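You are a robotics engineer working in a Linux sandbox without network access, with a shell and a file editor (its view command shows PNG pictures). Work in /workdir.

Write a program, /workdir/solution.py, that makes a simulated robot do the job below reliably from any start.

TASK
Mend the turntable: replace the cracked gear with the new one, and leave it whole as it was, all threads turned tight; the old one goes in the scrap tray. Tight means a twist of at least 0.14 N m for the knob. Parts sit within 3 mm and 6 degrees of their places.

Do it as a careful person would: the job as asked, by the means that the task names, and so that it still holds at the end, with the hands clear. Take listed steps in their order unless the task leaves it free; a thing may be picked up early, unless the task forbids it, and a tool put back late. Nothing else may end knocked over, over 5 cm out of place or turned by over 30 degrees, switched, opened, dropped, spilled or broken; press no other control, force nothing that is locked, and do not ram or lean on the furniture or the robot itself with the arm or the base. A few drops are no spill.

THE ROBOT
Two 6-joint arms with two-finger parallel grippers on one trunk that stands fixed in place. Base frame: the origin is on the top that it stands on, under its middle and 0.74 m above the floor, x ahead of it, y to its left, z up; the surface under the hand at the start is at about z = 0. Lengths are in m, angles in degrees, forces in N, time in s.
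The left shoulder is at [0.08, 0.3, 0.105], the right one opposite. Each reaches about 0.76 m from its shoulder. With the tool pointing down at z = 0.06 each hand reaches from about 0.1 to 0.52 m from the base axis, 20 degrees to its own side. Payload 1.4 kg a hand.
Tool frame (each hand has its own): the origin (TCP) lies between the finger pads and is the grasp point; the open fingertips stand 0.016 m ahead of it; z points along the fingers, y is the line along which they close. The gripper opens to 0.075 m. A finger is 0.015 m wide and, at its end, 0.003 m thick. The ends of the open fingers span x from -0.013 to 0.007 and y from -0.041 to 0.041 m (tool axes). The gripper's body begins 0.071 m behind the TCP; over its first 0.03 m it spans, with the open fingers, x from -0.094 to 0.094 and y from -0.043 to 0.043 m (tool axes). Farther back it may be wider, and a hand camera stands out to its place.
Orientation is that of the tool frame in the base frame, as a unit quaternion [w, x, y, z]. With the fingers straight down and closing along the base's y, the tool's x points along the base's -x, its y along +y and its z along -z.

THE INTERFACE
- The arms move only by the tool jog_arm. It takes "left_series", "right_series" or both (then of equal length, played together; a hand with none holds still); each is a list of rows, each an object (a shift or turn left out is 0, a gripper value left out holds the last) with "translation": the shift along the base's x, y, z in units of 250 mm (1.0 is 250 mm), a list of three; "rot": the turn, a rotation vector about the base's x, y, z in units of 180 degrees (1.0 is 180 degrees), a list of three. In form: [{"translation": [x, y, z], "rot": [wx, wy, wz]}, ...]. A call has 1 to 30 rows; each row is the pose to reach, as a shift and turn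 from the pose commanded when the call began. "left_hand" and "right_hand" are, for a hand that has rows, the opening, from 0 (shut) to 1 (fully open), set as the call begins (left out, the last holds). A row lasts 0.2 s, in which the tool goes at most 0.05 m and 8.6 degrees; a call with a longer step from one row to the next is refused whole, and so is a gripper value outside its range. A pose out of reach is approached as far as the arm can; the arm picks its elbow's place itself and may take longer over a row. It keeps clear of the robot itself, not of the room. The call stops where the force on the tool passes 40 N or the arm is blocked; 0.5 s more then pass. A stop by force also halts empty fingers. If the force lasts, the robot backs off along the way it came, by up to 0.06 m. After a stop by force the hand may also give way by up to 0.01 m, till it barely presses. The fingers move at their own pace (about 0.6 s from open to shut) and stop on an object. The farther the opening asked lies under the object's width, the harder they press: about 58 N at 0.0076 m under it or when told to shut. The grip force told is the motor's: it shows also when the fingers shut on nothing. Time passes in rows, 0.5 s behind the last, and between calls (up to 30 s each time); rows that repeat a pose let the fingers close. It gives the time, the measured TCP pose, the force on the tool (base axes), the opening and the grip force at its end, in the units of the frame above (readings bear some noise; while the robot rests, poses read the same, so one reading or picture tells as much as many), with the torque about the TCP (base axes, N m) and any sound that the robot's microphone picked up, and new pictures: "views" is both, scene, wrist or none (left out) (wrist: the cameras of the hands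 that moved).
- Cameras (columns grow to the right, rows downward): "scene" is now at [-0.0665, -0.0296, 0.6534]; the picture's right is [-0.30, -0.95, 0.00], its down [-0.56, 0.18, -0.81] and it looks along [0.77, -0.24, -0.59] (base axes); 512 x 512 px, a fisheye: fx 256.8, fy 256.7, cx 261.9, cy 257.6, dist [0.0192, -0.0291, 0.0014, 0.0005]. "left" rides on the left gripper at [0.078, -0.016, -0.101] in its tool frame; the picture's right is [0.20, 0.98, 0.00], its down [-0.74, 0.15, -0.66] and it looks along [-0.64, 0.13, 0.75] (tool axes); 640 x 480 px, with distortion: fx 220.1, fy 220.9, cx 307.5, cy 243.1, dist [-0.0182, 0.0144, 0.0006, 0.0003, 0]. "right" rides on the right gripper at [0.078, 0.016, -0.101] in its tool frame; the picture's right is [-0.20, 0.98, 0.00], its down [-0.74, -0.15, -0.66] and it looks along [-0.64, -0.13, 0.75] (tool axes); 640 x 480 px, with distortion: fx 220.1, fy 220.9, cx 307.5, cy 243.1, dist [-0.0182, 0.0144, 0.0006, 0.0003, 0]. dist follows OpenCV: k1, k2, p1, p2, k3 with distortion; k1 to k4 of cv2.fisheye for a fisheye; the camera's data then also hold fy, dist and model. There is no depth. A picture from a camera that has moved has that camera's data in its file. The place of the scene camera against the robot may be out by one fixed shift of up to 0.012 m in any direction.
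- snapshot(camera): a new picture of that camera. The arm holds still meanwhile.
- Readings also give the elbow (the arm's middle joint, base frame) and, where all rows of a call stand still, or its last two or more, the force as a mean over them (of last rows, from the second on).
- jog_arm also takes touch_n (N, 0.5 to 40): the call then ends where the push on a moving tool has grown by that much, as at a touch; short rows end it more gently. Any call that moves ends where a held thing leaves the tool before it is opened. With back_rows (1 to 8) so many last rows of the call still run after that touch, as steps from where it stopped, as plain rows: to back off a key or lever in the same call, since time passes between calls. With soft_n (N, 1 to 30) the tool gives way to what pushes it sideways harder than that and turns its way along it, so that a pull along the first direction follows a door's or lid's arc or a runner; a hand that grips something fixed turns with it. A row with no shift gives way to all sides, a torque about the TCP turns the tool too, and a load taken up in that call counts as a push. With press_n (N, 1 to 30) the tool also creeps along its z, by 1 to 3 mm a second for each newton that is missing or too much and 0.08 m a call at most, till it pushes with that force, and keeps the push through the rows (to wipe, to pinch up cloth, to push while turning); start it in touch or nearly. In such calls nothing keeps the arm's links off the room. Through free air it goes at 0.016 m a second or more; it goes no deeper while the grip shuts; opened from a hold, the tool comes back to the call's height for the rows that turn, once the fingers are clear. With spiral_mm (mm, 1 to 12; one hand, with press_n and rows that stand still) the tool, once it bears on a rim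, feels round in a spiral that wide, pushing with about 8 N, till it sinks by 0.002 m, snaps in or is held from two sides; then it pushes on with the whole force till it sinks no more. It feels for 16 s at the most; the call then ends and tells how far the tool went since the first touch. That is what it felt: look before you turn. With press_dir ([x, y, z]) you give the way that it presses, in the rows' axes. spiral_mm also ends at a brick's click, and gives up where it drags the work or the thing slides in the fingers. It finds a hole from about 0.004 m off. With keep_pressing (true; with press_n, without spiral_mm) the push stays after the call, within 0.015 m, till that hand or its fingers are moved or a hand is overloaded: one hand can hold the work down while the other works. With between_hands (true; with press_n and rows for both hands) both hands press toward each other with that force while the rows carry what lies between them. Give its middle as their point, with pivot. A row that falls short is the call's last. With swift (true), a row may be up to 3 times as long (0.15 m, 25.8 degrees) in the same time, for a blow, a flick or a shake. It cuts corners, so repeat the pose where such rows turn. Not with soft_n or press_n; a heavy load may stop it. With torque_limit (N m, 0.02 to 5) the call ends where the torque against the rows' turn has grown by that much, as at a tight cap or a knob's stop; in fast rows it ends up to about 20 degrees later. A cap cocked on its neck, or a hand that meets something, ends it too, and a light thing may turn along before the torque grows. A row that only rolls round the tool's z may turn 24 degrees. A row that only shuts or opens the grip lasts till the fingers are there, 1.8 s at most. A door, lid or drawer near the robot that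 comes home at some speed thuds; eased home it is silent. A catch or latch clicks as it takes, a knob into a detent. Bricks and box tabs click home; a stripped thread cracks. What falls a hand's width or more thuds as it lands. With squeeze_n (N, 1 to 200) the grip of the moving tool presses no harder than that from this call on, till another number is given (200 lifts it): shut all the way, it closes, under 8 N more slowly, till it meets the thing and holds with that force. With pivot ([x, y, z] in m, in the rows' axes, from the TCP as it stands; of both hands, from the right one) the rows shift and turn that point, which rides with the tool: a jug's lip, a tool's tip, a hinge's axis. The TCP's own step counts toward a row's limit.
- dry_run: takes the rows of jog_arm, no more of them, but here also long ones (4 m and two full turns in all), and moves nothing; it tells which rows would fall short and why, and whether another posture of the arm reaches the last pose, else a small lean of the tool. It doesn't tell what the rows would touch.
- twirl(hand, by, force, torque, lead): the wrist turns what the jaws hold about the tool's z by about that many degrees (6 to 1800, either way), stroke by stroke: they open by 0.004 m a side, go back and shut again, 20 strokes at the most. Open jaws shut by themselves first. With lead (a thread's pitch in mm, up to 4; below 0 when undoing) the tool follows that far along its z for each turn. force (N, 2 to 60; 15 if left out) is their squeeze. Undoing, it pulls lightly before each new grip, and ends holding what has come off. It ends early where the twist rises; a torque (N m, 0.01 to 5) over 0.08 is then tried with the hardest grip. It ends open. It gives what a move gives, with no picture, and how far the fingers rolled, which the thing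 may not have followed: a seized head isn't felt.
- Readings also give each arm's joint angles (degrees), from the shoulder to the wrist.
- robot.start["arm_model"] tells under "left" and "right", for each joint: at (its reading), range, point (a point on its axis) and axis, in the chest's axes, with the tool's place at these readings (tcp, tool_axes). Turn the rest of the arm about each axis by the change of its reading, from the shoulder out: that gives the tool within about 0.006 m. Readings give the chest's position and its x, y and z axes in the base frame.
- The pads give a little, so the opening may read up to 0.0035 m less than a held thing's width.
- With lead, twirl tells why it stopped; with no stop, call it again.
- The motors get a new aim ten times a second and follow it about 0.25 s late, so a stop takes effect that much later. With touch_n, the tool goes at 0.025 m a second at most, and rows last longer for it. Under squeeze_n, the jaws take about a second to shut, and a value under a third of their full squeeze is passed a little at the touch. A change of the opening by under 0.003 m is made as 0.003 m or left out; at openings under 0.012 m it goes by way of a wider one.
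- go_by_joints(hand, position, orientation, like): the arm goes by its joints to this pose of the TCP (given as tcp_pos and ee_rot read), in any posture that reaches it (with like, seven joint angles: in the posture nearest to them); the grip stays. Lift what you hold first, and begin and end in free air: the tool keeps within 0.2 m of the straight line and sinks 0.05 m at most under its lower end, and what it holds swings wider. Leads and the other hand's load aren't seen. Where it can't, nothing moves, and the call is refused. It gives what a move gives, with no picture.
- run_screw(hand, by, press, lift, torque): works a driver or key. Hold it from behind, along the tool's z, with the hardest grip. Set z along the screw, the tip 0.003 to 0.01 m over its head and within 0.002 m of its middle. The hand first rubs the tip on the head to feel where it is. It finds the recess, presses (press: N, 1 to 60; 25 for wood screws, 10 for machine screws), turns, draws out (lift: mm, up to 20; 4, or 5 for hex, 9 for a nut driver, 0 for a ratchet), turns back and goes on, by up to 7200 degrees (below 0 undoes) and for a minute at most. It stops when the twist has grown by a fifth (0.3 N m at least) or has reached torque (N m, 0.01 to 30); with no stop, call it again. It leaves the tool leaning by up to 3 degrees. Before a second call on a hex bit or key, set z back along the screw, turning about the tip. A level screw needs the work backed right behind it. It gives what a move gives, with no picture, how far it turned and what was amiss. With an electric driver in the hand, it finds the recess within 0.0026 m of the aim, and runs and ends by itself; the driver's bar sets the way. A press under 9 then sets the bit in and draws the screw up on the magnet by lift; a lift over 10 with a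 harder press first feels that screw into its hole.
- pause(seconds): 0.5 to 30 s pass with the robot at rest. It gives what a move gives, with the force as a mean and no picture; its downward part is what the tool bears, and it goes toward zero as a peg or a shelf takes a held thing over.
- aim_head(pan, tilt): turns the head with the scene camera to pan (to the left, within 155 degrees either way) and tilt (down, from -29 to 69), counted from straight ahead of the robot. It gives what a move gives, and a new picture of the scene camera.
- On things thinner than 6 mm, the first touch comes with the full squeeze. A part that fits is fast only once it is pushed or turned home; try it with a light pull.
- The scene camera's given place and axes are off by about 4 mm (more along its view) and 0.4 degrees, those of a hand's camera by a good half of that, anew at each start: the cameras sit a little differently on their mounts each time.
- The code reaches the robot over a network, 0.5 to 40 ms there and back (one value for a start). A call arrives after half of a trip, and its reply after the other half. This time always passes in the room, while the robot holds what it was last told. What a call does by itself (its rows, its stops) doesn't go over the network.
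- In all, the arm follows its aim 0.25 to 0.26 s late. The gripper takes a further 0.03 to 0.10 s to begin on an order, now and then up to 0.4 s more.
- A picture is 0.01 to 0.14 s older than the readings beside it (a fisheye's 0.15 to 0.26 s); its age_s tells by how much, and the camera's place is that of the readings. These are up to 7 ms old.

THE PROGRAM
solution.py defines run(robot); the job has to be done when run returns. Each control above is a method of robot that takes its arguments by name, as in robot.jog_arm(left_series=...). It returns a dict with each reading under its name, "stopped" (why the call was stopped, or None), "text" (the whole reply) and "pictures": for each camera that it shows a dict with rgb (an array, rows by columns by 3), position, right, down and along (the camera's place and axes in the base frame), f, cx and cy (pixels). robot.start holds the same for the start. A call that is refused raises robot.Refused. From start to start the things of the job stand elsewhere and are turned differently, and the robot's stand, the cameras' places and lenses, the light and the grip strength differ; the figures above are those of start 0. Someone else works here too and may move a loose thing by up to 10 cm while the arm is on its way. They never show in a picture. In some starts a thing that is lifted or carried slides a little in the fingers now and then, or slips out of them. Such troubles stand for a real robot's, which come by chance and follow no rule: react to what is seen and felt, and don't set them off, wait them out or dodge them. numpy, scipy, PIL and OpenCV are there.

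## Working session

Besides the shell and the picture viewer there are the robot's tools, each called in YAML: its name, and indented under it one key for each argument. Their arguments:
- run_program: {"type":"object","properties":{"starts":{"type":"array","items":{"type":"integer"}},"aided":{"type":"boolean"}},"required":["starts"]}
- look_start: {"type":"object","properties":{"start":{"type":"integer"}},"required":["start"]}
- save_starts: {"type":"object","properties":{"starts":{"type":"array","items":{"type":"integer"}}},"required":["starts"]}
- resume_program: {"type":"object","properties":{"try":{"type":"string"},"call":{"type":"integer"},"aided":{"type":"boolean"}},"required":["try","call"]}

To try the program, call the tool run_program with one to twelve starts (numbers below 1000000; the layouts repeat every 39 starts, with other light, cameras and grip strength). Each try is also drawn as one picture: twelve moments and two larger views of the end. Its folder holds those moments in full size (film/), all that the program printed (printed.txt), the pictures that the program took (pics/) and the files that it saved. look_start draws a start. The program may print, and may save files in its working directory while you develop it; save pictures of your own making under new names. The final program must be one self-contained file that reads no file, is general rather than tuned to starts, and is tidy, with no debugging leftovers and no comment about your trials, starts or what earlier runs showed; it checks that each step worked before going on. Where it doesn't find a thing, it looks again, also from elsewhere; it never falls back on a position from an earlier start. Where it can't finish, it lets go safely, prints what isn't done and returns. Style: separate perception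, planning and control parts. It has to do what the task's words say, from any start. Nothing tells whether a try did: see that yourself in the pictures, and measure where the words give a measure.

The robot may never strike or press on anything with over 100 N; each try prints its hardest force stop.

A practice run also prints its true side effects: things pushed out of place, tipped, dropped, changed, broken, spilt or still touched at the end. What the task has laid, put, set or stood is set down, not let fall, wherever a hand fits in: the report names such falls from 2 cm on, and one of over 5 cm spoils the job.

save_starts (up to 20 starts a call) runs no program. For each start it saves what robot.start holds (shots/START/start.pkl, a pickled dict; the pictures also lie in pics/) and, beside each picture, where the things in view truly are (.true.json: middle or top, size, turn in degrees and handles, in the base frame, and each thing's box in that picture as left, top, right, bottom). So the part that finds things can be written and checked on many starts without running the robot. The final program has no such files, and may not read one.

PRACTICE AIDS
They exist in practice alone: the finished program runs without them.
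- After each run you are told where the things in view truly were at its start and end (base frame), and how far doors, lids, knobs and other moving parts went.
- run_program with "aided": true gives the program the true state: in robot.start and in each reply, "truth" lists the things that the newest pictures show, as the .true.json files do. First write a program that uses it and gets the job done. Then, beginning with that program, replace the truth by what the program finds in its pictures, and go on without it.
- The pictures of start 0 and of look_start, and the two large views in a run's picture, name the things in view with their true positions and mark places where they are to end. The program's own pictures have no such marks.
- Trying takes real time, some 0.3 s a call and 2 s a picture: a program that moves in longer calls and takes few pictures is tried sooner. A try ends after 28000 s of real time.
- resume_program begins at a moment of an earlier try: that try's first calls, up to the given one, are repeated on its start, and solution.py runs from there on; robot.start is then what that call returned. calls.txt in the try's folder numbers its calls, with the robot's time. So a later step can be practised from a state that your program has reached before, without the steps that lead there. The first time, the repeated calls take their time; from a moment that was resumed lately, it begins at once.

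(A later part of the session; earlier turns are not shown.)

run_program:
  starts: [209,210,211,212,213,214,215,216,217,218,219,225]
  aided: true

```text
start 209: the program ran to its end; ended at 449 s after 427 calls; force stops 0; side effects: none; picture: runs/054_start209/film.png
truly, at the start (base frame, m): new gear middle [0.154, -0.161, 0.01], turned 87.0 degrees; marker platter middle [0.277, -0.1, 0.077], turned -90.0 degrees; knob middle [0.277, -0.1, 0.098], turned -90.0 degrees; scrap tray top [0.292, -0.294, 0.004], turned -89.0 degrees; scrap tray middle [0.292, -0.294, 0.014], turned -89.0 degrees; leaflet middle [0.54, -0.082, 0.133], turned -85.0 degrees; rubber pad middle [0.367, -0.535, 0.012], turned -75.0 degrees; toothed rack middle [0.282, -0.576, 0.017], turned -85.0 degrees; pinion middle [0.217, -0.54, 0.009], turned 0.0 degrees; gripper finger middle [0.377, -0.615, 0.043], turned -100.0 degrees; servo middle [0.215, -0.62, 0.025], turned -78.0 degrees
truly, at the end (base frame, m): idler wheel middle [0.277, -0.136, 0.047], turned -90.0 degrees; new gear middle [0.277, -0.1, 0.056], turned 159.0 degrees; marker platter middle [0.316, -0.342, 0.039], turned -152.0 degrees; knob middle [0.174, -0.006, 0.011], turned 4.0 degrees; cracked gear middle [0.293, -0.293, 0.014], turned -134.0 degrees; scrap tray top [0.292, -0.294, 0.004], turned -89.0 degrees; scrap tray middle [0.292, -0.294, 0.014], turned -89.0 degrees; rubber pad middle [0.367, -0.535, 0.012], turned -75.0 degrees; pinion middle [0.217, -0.54, 0.009], turned 0.0 degrees; toothed rack middle [0.282, -0.576, 0.017], turned -85.0 degrees; leaflet middle [0.54, -0.082, 0.133], turned -85.0 degrees; gripper finger middle [0.377, -0.615, 0.043], turned -100.0 degrees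; servo middle [0.215, -0.62, 0.025], turned -78.0 degrees
Trouble at 'fit the new gear': the new gear slipped out of the fingers.
Trouble at 'fit the platter': the platter slipped out of the fingers.
Trouble at 'fit the platter': the platter was not found at rest within reach.
Trouble at 'fit the platter': the platter was not found at rest within reach.
Trouble at 'fit the platter': the platter was not found at rest within reach.
Trouble at 'fit the platter': the platter was not found at rest within reach.
Trouble at 'fit the platter': the platter was not found at rest within reach.
Not done: fit the platter, screw the knob on tight, check the turntable.

start 210: the program ran to its end; ended at 444 s after 327 calls; force stops 0; side effects: none; picture: runs/054_start210/film.png
truly, at the start (base frame, m): new gear middle [0.155, -0.115, 0.01], turned 45.0 degrees; marker platter middle [0.277, -0.1, 0.077], turned -90.0 degrees; knob middle [0.277, -0.1, 0.098], turned -90.0 degrees; scrap tray top [0.29, -0.312, 0.004], turned -60.0 degrees; scrap tray middle [0.29, -0.312, 0.014], turned -60.0 degrees; rubber pad middle [0.367, -0.535, 0.012], turned -75.0 degrees; leaflet middle [0.556, -0.051, 0.133], turned -87.0 degrees; toothed rack middle [0.282, -0.576, 0.017], turned -85.0 degrees; pinion middle [0.217, -0.54, 0.009], turned 0.0 degrees; gripper finger middle [0.377, -0.615, 0.043], turned -100.0 degrees; servo middle [0.215, -0.62, 0.025], turned -78.0 degrees
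truly, at the end (base frame, m): idler wheel middle [0.277, -0.136, 0.047], turned -90.0 degrees; marker platter middle [0.277, -0.1, 0.077], turned -90.0 degrees; knob middle [0.277, -0.1, 0.098], turned 58.0 degrees; cracked gear middle [0.291, -0.313, 0.014], turned -136.0 degrees; scrap tray top [0.29, -0.312, 0.004], turned -60.0 degrees; scrap tray middle [0.29, -0.312, 0.014], turned -60.0 degrees; rubber pad middle [0.367, -0.535, 0.012], turned -75.0 degrees; pinion middle [0.217, -0.54, 0.009], turned 0.0 degrees; toothed rack middle [0.282, -0.576, 0.017], turned -85.0 degrees; gripper finger middle [0.377, -0.615, 0.043], turned -100.0 degrees; servo middle [0.215, -0.62, 0.025], turned -78.0 degrees; leaflet middle [0.556, -0.051, 0.133], turned -87.0 degrees
The turntable is mended.

start 211: the program ran to its end; ended at 482 s after 372 calls; force stops 0; side effects: none; picture: runs/054_start211/film.png
truly, at the start (base frame, m): new gear middle [0.313, -0.391, 0.01], turned 50.0 degrees; marker platter middle [0.267, -0.158, 0.077], turned -45.0 degrees; knob middle [0.267, -0.158, 0.098], turned -45.0 degrees; scrap tray top [0.457, -0.339, 0.004], turned 153.0 degrees; scrap tray middle [0.457, -0.339, 0.014], turned 153.0 degrees; pinion middle [0.535, -0.511, 0.009], turned 45.0 degrees; rubber pad middle [0.638, -0.402, 0.012], turned -30.0 degrees; toothed rack middle [0.606, -0.491, 0.017], turned -40.0 degrees; leaflet middle [0.583, -0.027, 0.133], turned -40.0 degrees; servo middle [0.591, -0.569, 0.025], turned -33.0 degrees; gripper finger middle [0.701, -0.451, 0.043], turned -55.0 degrees
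truly, at the end (base frame, m): marker platter middle [0.267, -0.157, 0.077], turned -46.0 degrees; knob middle [0.267, -0.158, 0.098], turned 171.0 degrees; cracked gear middle [0.458, -0.335, 0.014], turned -67.0 degrees; scrap tray top [0.457, -0.339, 0.004], turned 153.0 degrees; scrap tray middle [0.457, -0.339, 0.014], turned 153.0 degrees; leaflet middle [0.583, -0.027, 0.133], turned -40.0 degrees; rubber pad middle [0.638, -0.402, 0.012], turned -30.0 degrees; servo middle [0.591, -0.569, 0.025], turned -33.0 degrees
The turntable is mended.

start 212: the program ran to its end; ended at 444 s after 345 calls; force stops 0; side effects: none; picture: runs/054_start212/film.png
truly, at the start (base frame, m): new gear middle [0.163, -0.2, 0.01], turned 88.0 degrees; marker platter middle [0.277, -0.15, 0.077], turned -90.0 degrees; knob middle [0.277, -0.15, 0.098], turned -90.0 degrees; scrap tray top [0.315, -0.393, 0.004], turned -127.0 degrees; scrap tray middle [0.315, -0.393, 0.014], turned -127.0 degrees; leaflet middle [0.547, -0.056, 0.133], turned -83.0 degrees; rubber pad middle [0.367, -0.585, 0.012], turned -75.0 degrees; toothed rack middle [0.282, -0.626, 0.017], turned -85.0 degrees; pinion middle [0.217, -0.59, 0.009], turned 0.0 degrees; gripper finger middle [0.377, -0.665, 0.043], turned -100.0 degrees; servo middle [0.215, -0.67, 0.025], turned -78.0 degrees
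truly, at the end (base frame, m): idler wheel middle [0.277, -0.186, 0.047], turned -90.0 degrees; marker platter middle [0.277, -0.15, 0.077], turned -91.0 degrees; knob middle [0.277, -0.15, 0.098], turned 56.0 degrees; cracked gear middle [0.317, -0.395, 0.014], turned -157.0 degrees; scrap tray top [0.315, -0.393, 0.004], turned -127.0 degrees; scrap tray middle [0.315, -0.393, 0.014], turned -127.0 degrees; rubber pad middle [0.367, -0.585, 0.012], turned -75.0 degrees; pinion middle [0.217, -0.59, 0.009], turned 0.0 degrees; toothed rack middle [0.282, -0.626, 0.017], turned -85.0 degrees; leaflet middle [0.547, -0.056, 0.133], turned -83.0 degrees; gripper finger middle [0.377, -0.665, 0.043], turned -100.0 degrees; servo middle [0.215, -0.67, 0.025], turned -78.0 degrees
The turntable is mended.

start 213: the program ran to its end; ended at 417 s after 313 calls; force stops 0; side effects: none; picture: runs/054_start213/film.png
truly, at the start (base frame, m): new gear middle [0.088, -0.141, 0.01], turned -91.0 degrees; marker platter middle [0.227, -0.1, 0.077], turned -90.0 degrees; knob middle [0.227, -0.1, 0.098], turned -90.0 degrees; scrap tray top [0.282, -0.262, 0.004], turned 24.0 degrees; leaflet middle [0.553, -0.227, 0.133], turned -87.0 degrees; scrap tray middle [0.282, -0.262, 0.014], turned 24.0 degrees; rubber pad middle [0.317, -0.535, 0.012], turned -75.0 degrees; gripper finger middle [0.327, -0.615, 0.043], turned -100.0 degrees; toothed rack middle [0.232, -0.576, 0.017], turned -85.0 degrees; pinion middle [0.167, -0.54, 0.009], turned 0.0 degrees; servo middle [0.165, -0.62, 0.025], turned -78.0 degrees
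truly, at the end (base frame, m): idler wheel middle [0.227, -0.136, 0.047], turned -90.0 degrees; marker platter middle [0.227, -0.1, 0.077], turned -90.0 degrees; knob middle [0.227, -0.1, 0.098], turned 55.0 degrees; cracked gear middle [0.285, -0.271, 0.014], turned -136.0 degrees; scrap tray top [0.282, -0.262, 0.004], turned 24.0 degrees; scrap tray middle [0.282, -0.262, 0.014], turned 24.0 degrees; leaflet middle [0.553, -0.227, 0.133], turned -87.0 degrees; rubber pad middle [0.317, -0.535, 0.012], turned -75.0 degrees; toothed rack middle [0.232, -0.576, 0.017], turned -85.0 degrees; pinion middle [0.167, -0.54, 0.009], turned 0.0 degrees; gripper finger middle [0.327, -0.615, 0.043], turned -100.0 degrees; servo middle [0.165, -0.62, 0.025], turned -78.0 degrees
The turntable is mended.

start 214: the program ran to its end; ended at 487 s after 368 calls; force stops 0; side effects: none; picture: runs/054_start214/film.png
truly, at the start (base frame, m): new gear middle [0.215, -0.222, 0.01], turned -149.0 degrees; marker platter middle [0.277, -0.1, 0.077], turned -90.0 degrees; knob middle [0.277, -0.1, 0.098], turned -90.0 degrees; scrap tray top [0.369, -0.283, 0.004], turned -88.0 degrees; scrap tray middle [0.369, -0.283, 0.014], turned -88.0 degrees; rubber pad middle [0.367, -0.535, 0.012], turned -75.0 degrees; toothed rack middle [0.282, -0.576, 0.017], turned -85.0 degrees; leaflet middle [0.562, -0.015, 0.133], turned -97.0 degrees; pinion middle [0.217, -0.54, 0.009], turned 0.0 degrees; gripper finger middle [0.377, -0.615, 0.043], turned -100.0 degrees; servo middle [0.215, -0.62, 0.025], turned -78.0 degrees
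truly, at the end (base frame, m): idler wheel middle [0.277, -0.136, 0.047], turned -91.0 degrees; marker platter middle [0.277, -0.1, 0.077], turned -90.0 degrees; knob middle [0.277, -0.1, 0.098], turned 119.0 degrees; cracked gear middle [0.368, -0.287, 0.014], turned -128.0 degrees; scrap tray top [0.369, -0.283, 0.004], turned -88.0 degrees; scrap tray middle [0.369, -0.283, 0.014], turned -88.0 degrees; rubber pad middle [0.367, -0.535, 0.012], turned -75.0 degrees; pinion middle [0.217, -0.54, 0.009], turned 0.0 degrees; toothed rack middle [0.282, -0.576, 0.017], turned -85.0 degrees; leaflet middle [0.562, -0.015, 0.133], turned -97.0 degrees; gripper finger middle [0.377, -0.615, 0.043], turned -100.0 degrees; servo middle [0.215, -0.62, 0.025], turned -78.0 degrees
The turntable is mended.

start 215: the program ran to its end; ended at 390 s after 350 calls; force stops 0; side effects: none; picture: runs/054_start215/film.png
truly, at the start (base frame, m): new gear middle [0.358, -0.44, 0.01], turned -140.0 degrees; marker platter middle [0.267, -0.158, 0.077], turned -45.0 degrees; knob middle [0.267, -0.158, 0.098], turned -45.0 degrees; scrap tray top [0.43, -0.263, 0.004], turned -55.0 degrees; scrap tray middle [0.43, -0.263, 0.014], turned -55.0 degrees; leaflet middle [0.475, -0.018, 0.133], turned -46.0 degrees; pinion middle [0.535, -0.511, 0.009], turned 45.0 degrees; rubber pad middle [0.638, -0.402, 0.012], turned -30.0 degrees; servo middle [0.591, -0.569, 0.025], turned -33.0 degrees; gripper finger middle [0.701, -0.451, 0.043], turned -55.0 degrees
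truly, at the end (base frame, m): idler wheel middle [0.292, -0.183, 0.047], turned -45.0 degrees; new gear middle [0.266, -0.158, 0.056], turned -72.0 degrees; marker platter middle [0.309, -0.296, 0.033], turned -67.0 degrees; cracked gear middle [0.434, -0.264, 0.014], turned -75.0 degrees; scrap tray top [0.433, -0.262, 0.004], turned -56.0 degrees; scrap tray middle [0.433, -0.262, 0.014], turned -56.0 degrees; leaflet middle [0.475, -0.018, 0.133], turned -46.0 degrees; rubber pad middle [0.638, -0.402, 0.012], turned -30.0 degrees; servo middle [0.591, -0.569, 0.025], turned -33.0 degrees; gripper finger middle [0.701, -0.451, 0.043], turned -55.0 degrees
Trouble at 'fit the platter': the platter slipped out of the fingers.
Trouble at 'fit the platter': the platter was not found at rest within reach.
Trouble at 'fit the platter': the platter was not found at rest within reach.
Trouble at 'fit the platter': the platter was not found at rest within reach.
Trouble at 'fit the platter': the platter was not found at rest within reach.
Trouble at 'fit the platter': the platter was not found at rest within reach.
Not done: fit the platter, screw the knob on tight, check the turntable.

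start 216: the program ran to its end; ended at 483 s after 359 calls; force stops 0; side effects: none; picture: runs/054_start216/film.png
truly, at the start (base frame, m): new gear middle [0.27, -0.319, 0.01], turned 36.0 degrees; marker platter middle [0.277, -0.1, 0.077], turned -90.0 degrees; knob middle [0.277, -0.1, 0.098], turned -90.0 degrees; scrap tray top [0.432, -0.293, 0.004], turned -75.0 degrees; scrap tray middle [0.432, -0.293, 0.014], turned -75.0 degrees; rubber pad middle [0.367, -0.535, 0.012], turned -75.0 degrees; leaflet middle [0.555, 0.019, 0.133], turned -76.0 degrees; toothed rack middle [0.282, -0.576, 0.017], turned -85.0 degrees; pinion middle [0.217, -0.54, 0.009], turned 0.0 degrees; gripper finger middle [0.377, -0.615, 0.043], turned -100.0 degrees; servo middle [0.215, -0.62, 0.025], turned -78.0 degrees
truly, at the end (base frame, m): idler wheel middle [0.277, -0.136, 0.047], turned -90.0 degrees; marker platter middle [0.277, -0.1, 0.077], turned -90.0 degrees; knob middle [0.277, -0.1, 0.098], turned -35.0 degrees; cracked gear middle [0.436, -0.295, 0.014], turned -120.0 degrees; scrap tray top [0.432, -0.293, 0.004], turned -75.0 degrees; scrap tray middle [0.432, -0.293, 0.014], turned -75.0 degrees; rubber pad middle [0.367, -0.535, 0.012], turned -75.0 degrees; pinion middle [0.217, -0.54, 0.009], turned 0.0 degrees; toothed rack middle [0.282, -0.576, 0.017], turned -85.0 degrees; leaflet middle [0.555, 0.019, 0.133], turned -76.0 degrees; gripper finger middle [0.377, -0.615, 0.043], turned -100.0 degrees; servo middle [0.215, -0.62, 0.025], turned -78.0 degrees
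Trouble at 'put the platter aside': the platter didn't come to stand where it should.
The turntable is mended.

start 217: the program ran to its end; ended at 441 s after 341 calls; force stops 0; side effects: none; picture: runs/054_start217/film.png
truly, at the start (base frame, m): new gear middle [0.272, -0.373, 0.01], turned -149.0 degrees; marker platter middle [0.267, -0.158, 0.077], turned -45.0 degrees; knob middle [0.267, -0.158, 0.098], turned -45.0 degrees; scrap tray top [0.422, -0.285, 0.004], turned -78.0 degrees; scrap tray middle [0.422, -0.285, 0.014], turned -78.0 degrees; pinion middle [0.535, -0.511, 0.009], turned 45.0 degrees; rubber pad middle [0.638, -0.402, 0.012], turned -30.0 degrees; leaflet middle [0.535, -0.01, 0.133], turned -51.0 degrees; servo middle [0.591, -0.569, 0.025], turned -33.0 degrees
truly, at the end (base frame, m): marker platter middle [0.267, -0.157, 0.077], turned -43.0 degrees; knob middle [0.267, -0.158, 0.098], turned 43.0 degrees; cracked gear middle [0.425, -0.285, 0.014], turned -75.0 degrees; scrap tray top [0.422, -0.285, 0.004], turned -78.0 degrees; scrap tray middle [0.422, -0.285, 0.014], turned -78.0 degrees; leaflet middle [0.535, -0.01, 0.133], turned -51.0 degrees; rubber pad middle [0.638, -0.402, 0.012], turned -30.0 degrees; servo middle [0.591, -0.569, 0.025], turned -33.0 degrees
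The turntable is mended.

start 218: the program ran to its end; ended at 479 s after 379 calls; force stops 0; side effects: none; picture: runs/054_start218/film.png
truly, at the start (base frame, m): new gear middle [0.16, -0.189, 0.01], turned -113.0 degrees; marker platter middle [0.277, -0.1, 0.077], turned -90.0 degrees; knob middle [0.277, -0.1, 0.098], turned -90.0 degrees; scrap tray middle [0.243, -0.378, 0.014], turned 86.0 degrees; rubber pad middle [0.367, -0.535, 0.012], turned -75.0 degrees; toothed rack middle [0.282, -0.576, 0.017], turned -85.0 degrees; leaflet middle [0.545, -0.004, 0.133], turned -88.0 degrees; pinion middle [0.217, -0.54, 0.009], turned 0.0 degrees; gripper finger middle [0.377, -0.615, 0.043], turned -100.0 degrees; servo middle [0.215, -0.62, 0.025], turned -78.0 degrees
truly, at the end (base frame, m): idler wheel middle [0.277, -0.136, 0.047], turned -90.0 degrees; marker platter middle [0.277, -0.1, 0.077], turned -90.0 degrees; knob middle [0.277, -0.1, 0.098], turned 61.0 degrees; cracked gear middle [0.239, -0.383, 0.014], turned -154.0 degrees; scrap tray top [0.243, -0.378, 0.004], turned 86.0 degrees; scrap tray middle [0.243, -0.378, 0.014], turned 86.0 degrees; rubber pad middle [0.367, -0.535, 0.012], turned -75.0 degrees; pinion middle [0.217, -0.54, 0.009], turned 0.0 degrees; toothed rack middle [0.282, -0.576, 0.017], turned -85.0 degrees; leaflet middle [0.545, -0.004, 0.133], turned -88.0 degrees; gripper finger middle [0.377, -0.615, 0.043], turned -100.0 degrees; servo middle [0.215, -0.62, 0.025], turned -78.0 degrees
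Trouble at 'put the cracked gear in the scrap tray': the cracked gear slipped out of the fingers.
Trouble at 'fit the new gear': the new gear didn't come to stand where it should.
The turntable is mended.

start 219: the program ran to its end; ended at 429 s after 319 calls; force stops 0; side effects: none; picture: runs/054_start219/film.png
truly, at the start (base frame, m): new gear middle [0.268, -0.218, 0.011], turned -3.0 degrees; marker platter middle [0.277, -0.1, 0.077], turned -90.0 degrees; knob middle [0.277, -0.1, 0.098], turned -90.0 degrees; scrap tray top [0.345, -0.377, 0.004], turned 169.0 degrees; scrap tray middle [0.345, -0.377, 0.014], turned 169.0 degrees; rubber pad middle [0.367, -0.535, 0.012], turned -75.0 degrees; toothed rack middle [0.282, -0.576, 0.017], turned -85.0 degrees; pinion middle [0.217, -0.54, 0.009], turned 0.0 degrees; leaflet middle [0.559, 0.008, 0.133], turned -74.0 degrees; gripper finger middle [0.377, -0.615, 0.043], turned -100.0 degrees; servo middle [0.215, -0.62, 0.025], turned -78.0 degrees
truly, at the end (base frame, m): idler wheel middle [0.277, -0.136, 0.047], turned -90.0 degrees; marker platter middle [0.277, -0.1, 0.077], turned -90.0 degrees; knob middle [0.277, -0.1, 0.098], turned 43.0 degrees; cracked gear middle [0.35, -0.382, 0.014], turned -134.0 degrees; scrap tray top [0.345, -0.377, 0.004], turned 169.0 degrees; scrap tray middle [0.345, -0.377, 0.014], turned 169.0 degrees; rubber pad middle [0.367, -0.535, 0.012], turned -75.0 degrees; pinion middle [0.217, -0.54, 0.009], turned 0.0 degrees; toothed rack middle [0.282, -0.576, 0.017], turned -85.0 degrees; leaflet middle [0.559, 0.008, 0.133], turned -74.0 degrees; gripper finger middle [0.377, -0.615, 0.043], turned -100.0 degrees; servo middle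 [0.215, -0.62, 0.025], turned -78.0 degrees
The turntable is mended.

start 225: the program ran to its end; ended at 421 s after 314 calls; force stops 0; side effects: none; picture: runs/054_start225/film.png
truly, at the start (base frame, m): new gear middle [0.253, 0.204, 0.01], turned 25.0 degrees; marker platter middle [0.277, 0.4, 0.077], turned -90.0 degrees; knob middle [0.277, 0.4, 0.098], turned -90.0 degrees; scrap tray top [0.393, 0.166, 0.004], turned -111.0 degrees; slotted cover middle [0.392, -0.28, 0.004], turned -88.0 degrees; leaflet middle [0.596, -0.28, 0.133], turned -90.0 degrees; gripper finger middle [0.377, -0.115, 0.043], turned -100.0 degrees; toothed rack middle [0.302, -0.484, 0.017], turned 95.0 degrees; servo middle [0.215, -0.12, 0.025], turned -78.0 degrees; rubber pad middle [0.367, -0.035, 0.012], turned -75.0 degrees; toothed rack middle [0.282, -0.076, 0.017], turned -85.0 degrees; leaflet middle [0.494, 0.488, 0.133], turned -89.0 degrees; pinion middle [0.217, -0.04, 0.009], turned 0.0 degrees
truly, at the end (base frame, m): marker platter middle [0.277, 0.4, 0.077], turned -90.0 degrees; knob middle [0.277, 0.4, 0.098], turned 60.0 degrees; cracked gear middle [0.395, 0.168, 0.014], turned -166.0 degrees; scrap tray top [0.393, 0.166, 0.004], turned -111.0 degrees; slotted cover middle [0.392, -0.28, 0.004], turned -88.0 degrees; leaflet middle [0.596, -0.28, 0.133], turned -90.0 degrees; gripper finger middle [0.377, -0.115, 0.043], turned -100.0 degrees; scrap tray middle [0.393, 0.166, 0.014], turned -111.0 degrees; toothed rack middle [0.302, -0.484, 0.017], turned 95.0 degrees; leaflet middle [0.494, 0.488, 0.133], turned -89.0 degrees; servo middle [0.215, -0.12, 0.025], turned -78.0 degrees; rubber pad middle [0.367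, -0.035, 0.012], turned -75.0 degrees; toothed rack middle [0.282, -0.076, 0.017], turned -85.0 degrees; pinion middle [0.217, -0.04, 0.009], turned 0.0 degrees
The turntable is mended.
```

```bash
cd /workdir; for s in 209 215; do echo == $s; awk '/STEP fit the platter/{f=1} f{print} /SETBACK.*not found/{if(f)exit}' runs/054_start$s/dev.txt | grep -v "CHECKPOINT\|every row is in\|series=1 hand=0.747" | cut -c1-200 | grep -B5 -A9 "SETBACK.*slipped"; done
```

```text
== 209
  #257 304.4s series=6 [247.7 -444.2 29.4 | -37.7 -4.8 2.0] F [-1.3, 0.0, 0.9] Mz -0.05 w 56.4 0.0
  #258 305.8s series=1 hand=0.0 [248.0 -443.2 28.6 | -37.5 -4.9 2.0] F [3.1, -3.0, 4.9] Mz -0.04 w 38.3 52.2
  #259 308.3s series=7 touch_n=25 [249.2 -444.2 69.3 | -37.4 -5.5 2.0] F [-0.2, 0.3, -4.0] Mz -0.06 w 38.3 51.6
> grip platter True [0.9 -0.9 24.5 | 48.4 -1.4 0.3] at [227.5 -433.5 43.3 | -86.9 -1.4 0.2] ([0.253, -0.429, 0.05], -175.0, 1)
  #262 311.5s series=23 [329.1 -298.2 71.9 | 1.1 -5.6 2.4] F [0.8, -0.2, 0.4] Mz 0.01 w 0.0 40.5 stopped in row 9: the held thing left the tool; the commanded pose is now the measured one
>> SETBACK 262 the platter slipped out of the fingers
  #263 312.6s series=1 hand=0.6 [329.1 -298.3 71.8 | 1.1 -5.6 2.4] F [-0.4, -0.6, -0.2] Mz 0.01 w 44.9 0.0
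  #264 313.6s series=2 [329.0 -298.7 80.1 | 1.0 -5.6 2.2] F [1.2, 0.4, -3.7] Mz -0.03 w 44.9 0.1
>> STEP fit the platter 264 314s
  #267 316.4s series=5 [326.6 -295.3 70.0 | 29.6 -5.1 0.1] F [1.1, -1.0, -1.4] Mz -0.05 w 55.8 0.0
> measure platter False [305.5 -302.8 4.0 | -48.4 0.0 0.0] ([0.316, -0.342, 0.039], -152.0, 0)
  #272 318.9s series=6 [323.7 -295.4 141.6 | 2.3 -5.5 1.8] F [-1.6, 0.8, -3.0] Mz 0.07 w 55.8 0.0
  #277 322.7s series=8 [341.4 -362.8 68.9 | -41.3 -3.5 3.7] F [-5.3, 1.7, -0.7] Mz 0.07 w 55.8 0.1
> measure platter False [320.7 -360.9 0.0 | -60.0 0.0 0.0] ([0.316, -0.342, 0.039], -152.0, 0)
  #280 324.9s series=7 [277.8 -447.1 140.3 | -34.8 -5.1 1.6] F [0.5, -0.2, -3.2] Mz -0.06 w 55.8 0.1
== 215
  #220 271.5s series=6 [227.5 -442.5 25.6 | -36.3 -2.2 -1.0] F [0.0, 0.2, 2.3] Mz -0.07 w 56.4 0.0
  #221 272.9s series=1 hand=0.0 [227.5 -442.1 24.9 | -36.2 -2.5 -0.9] F [3.2, -4.0, 5.6] Mz -0.06 w 38.7 57.0
  #222 275.5s series=7 touch_n=25 [229.4 -443.0 66.9 | -36.2 -3.0 -1.0] F [-0.5, -0.1, -4.4] Mz -0.07 w 38.7 56.7
> grip platter True [1.0 -1.4 23.3 | -8.4 -0.1 0.4] at [221.8 -432.2 43.5 | -31.1 -0.8 -0.5] ([0.234, -0.437, 0.052], -121.0, 1)
  #225 279.4s series=19 [301.0 -244.4 105.1 | 16.2 -2.9 -0.6] F [1.3, -0.3, 1.3] Mz -0.03 w 0.0 40.2 stopped in row 13: the held thing left the tool; the commanded pose is now the measured one
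>> SETBACK 225 the platter slipped out of the fingers
  #226 280.5s series=1 hand=0.6 [301.1 -244.5 105.1 | 16.2 -2.9 -0.6] F [0.3, 0.0, 0.2] Mz 0.01 w 44.7 0.1
  #227 281.5s series=2 [302.1 -244.5 113.4 | 16.1 -3.1 -0.7] F [-1.9, -0.1, -3.0] Mz 0.01 w 44.7 0.0
>> STEP fit the platter 227 282s
  #230 286.2s series=14 [304.9 -254.7 68.4 | 108.1 -27.6 -4.2] F [-5.2, 1.6, -1.8] Mz -0.05 w 55.6 0.1
> measure platter False [288.0 -243.8 0.0 | 21.3 0.0 0.0] ([0.309, -0.296, 0.033], -67.0, 19)
  #235 290.9s series=16 [312.4 -303.7 139.1 | 4.3 -3.3 -0.4] F [-4.5, 0.7, -2.7] Mz 0.1 w 55.6 0.0
  #239 293.5s series=7 [262.9 -448.2 140.3 | -31.3 -2.5 -0.6] F [-3.9, 2.8, -2.4] Mz 0.08 w 55.6 0.0
  #243 297.3s series=12 [268.5 -157.3 140.1 | 37.5 -2.1 -0.8] F [4.0, 3.4, 2.1] Mz -0.02 w 55.6 0.0
  #247 300.1s series=7 [148.7 -65.1 139.9 | 72.9 -2.1 -0.8] F [0.3, -0.5, 0.1] Mz -0.03 w 55.6 0.0
```

```bash
cd /workdir; ls; wc -l src/*.py; cat src/10_head.py src/40_work.py
```

```text
__pycache__
bak
pics
resume.txt
runs
shots
solution.py
src
start0
tools
view
   47 src/10_head.py
  122 src/20_geom.py
   78 src/30_camera.py
   72 src/32_pattern.py
  207 src/34_find.py
   78 src/40_work.py
   87 src/50_arm.py
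  185 src/55_plan.py
  135 src/60_control.py
  228 src/70_handler.py
  373 src/80_task.py
 1612 total
"""Replace the cracked gear of the marker turntable.

Lengths are in metres and angles in degrees. A part's frame lies in the middle of its underside, z up.
"""
from contextlib import suppress
from dataclasses import dataclass
from functools import cached_property, lru_cache
from itertools import chain, product

import cv2
import numpy as np
from scipy import ndimage
from scipy.optimize import least_squares
from scipy.spatial.transform import Rotation


@dataclass(frozen=True)
class Kind:
    """The measures of a round part."""
    radius: float
    height: float
    face: float       # height of the plane by which the cameras find it
    held: float       # height of the tool's origin when it is gripped
    width: float      # between the fingers
    seat: float       # height of its underside on the turntable


KNOB = Kind(radius=0.015, height=0.021, face=0.0155, held=0.023, width=0.029, seat=0.088)
PLATTER = Kind(radius=0.072, height=0.021, face=0.0055, held=0.025, width=0.040, seat=0.066)
GEAR = Kind(radius=0.028, height=0.020, face=0.010, held=0.028, width=0.022, seat=0.046)

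TEETH = 26
TOOTH_PITCH = 360 / TEETH
MARKER_RING, MARKER_SIDE = 0.0484, 0.0237
MARKER_CODES = (
    "01110 10010 10010 11101 10010", "10010 10010 00001 00001 10010",
    "11101 10010 10010 10010 11101", "00001 10010 00001 11101 11101",
    "01110 11101 10010 01110 00001", "10010 11101 00001 10010 00001",
    "11101 11101 10010 00001 00001", "00001 01110 00001 01110 10010")
SPINDLE_TOP, GEAR_TRAIN_TOP = 0.096, 0.056
THREAD_PITCH = 0.001
HOUSING = (0.070, 0.085, 0.036)    # half its length, half its width, its height
FLANGES = (0.035, 0.105, 0.005)
TRAY = (0.055, 0.050, 0.028)
TRAY_FLOOR = 0.004
FINGERTIP = 0.016
SQUARE_GRIP = 170    # the least angle between the z axes of the tool and of a part that sits square in the fingers


class Workplace:
    """What is known of the bench within one arm's reach: where it is bare, and what stands on it."""
    STEP, HALF = 0.004, 0.68

    def __init__(self, foot):
        self.foot = foot
        self.cells = plane_grid(Pose(foot), self.HALF, self.STEP)
        self.explained = np.zeros(self.cells.shape[:2], bool)
        mast_foot, shoulder = Solid(Pose(), (0.065,), 0.08), Solid(Pose(foot), (0.085,), 0.08)
        self.overhangs = [mast_foot, shoulder]
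        self.robot_parts = [mast_foot, Solid(Pose(), (0.03,), 0.6),
                            Solid(Pose(foot), (0.04, 0.1), 0.012), Solid(Pose(foot), (0.04,), 0.06)]
        self.housing = self.tray = None
        self.knob, self.platter = Part("knob", KNOB, "red"), Part("platter", PLATTER, "white")
        self.old_gear, self.new_gear = Part("cracked gear", GEAR, "tan"), Part("new gear", GEAR, "white")

    def learn(self, view):
        bare = (view.sample(view.colours["bench"] * view.shown, self.cells) > 0.7).astype(np.uint8)
        _, patches, sizes, _ = cv2.connectedComponentsWithStats(cv2.morphologyEx(bare, cv2.MORPH_OPEN, np.ones((3, 3))))
        self.explained |= (patches > 0) & (sizes[patches, cv2.CC_STAT_AREA] > 150)

    def solids(self, without=None):
        """The known things, apart from one part."""
        found = list(self.robot_parts)
        if self.housing:
            found += [Solid(self.housing, FLANGES[:2], FLANGES[2]), Solid(self.housing, HOUSING[:2], HOUSING[2]),
                      Solid(self.housing, (0.07,), GEAR_TRAIN_TOP), Solid(self.housing, (0.005,), SPINDLE_TOP)]
        if self.tray:
            found += [Solid(self.tray, TRAY[:2], TRAY_FLOOR), Solid(self.tray, TRAY[:2], TRAY[2], wall=0.006)]
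        for part in (self.knob, self.platter, self.old_gear, self.new_gear):
            if part.pose and part is not without:
                found += part.solids()
        return found

    def heights(self, without=None, reserved=()):
        """A height for each cell. What was never seen bare and is no known thing is taken to rise steeply."""
        for solid in self.solids():
            self.explained |= solid.outside(self.cells) < 0.01
        depth = ndimage.distance_transform_edt(ndimage.binary_opening(~self.explained)) * self.STEP
        heights = np.where(depth > 0, np.minimum(0.02 + 3 * depth, 0.3), 0)
        for solid in self.solids(without) + list(reserved):
            heights = np.maximum(heights, solid.heights(self.cells))
        return heights

    def support(self, point, part):
        """The height of what a part would rest on at a point."""
        return max(solid.heights(point) for solid in self.solids(part))

    def lookup(self, grid, points):
        index = np.round((points[:, :2] - self.foot[:2] + self.HALF) / self.STEP).astype(int)
        return grid[tuple(np.clip(index, 0, len(grid) - 1).T)]

    def spots(self, part, view):
        """Rough poses at which a wide view may show a part on the bench."""
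        centre, search = (self.foot, 0.55) if view.fisheye else (at_height(view.pose.p, 0), 0.3)
        return [spot for spot in part.spot(view, centre, search)
                if view.shows(spot.p) and all(solid.outside(spot.p) > 0 for solid in self.robot_parts)]

    def locate(self, part, view, search):
        """A part's pose in a close view, near its last one or on any surface that it may have fallen on; or None."""
        levels = [0.0]
        if gap(part.pose.p, self.housing.p) < 0.2:
            levels = [KNOB.seat + 0.004, PLATTER.seat + PLATTER.face, GEAR.seat + 0.006, HOUSING[2], 0.0]
        if part.kind is not KNOB:
            return part.find(view, [part.pose] + [level(at_height(part.pose.p, z), part.pose.yaw) for z in levels
                                                  if abs(z - part.pose.p[2]) > 0.006 or part.pose.tilt > 3], search)
        if not part.fallen:
            return part.find(view, [part.pose], search)
        poses = (part.find(view, knob_rests(at_height(part.pose.p, z)), search) for z in levels)
        for footing in map(knob_footing, filter(None, poses)):
            if abs(self.support(footing, part) - footing[2]) < 0.011:
                return level(footing)
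        return None

    def forget(self, point, radius):
        self.explained &= Solid(Pose(point), (radius,), 0).outside(self.cells) > 0
```

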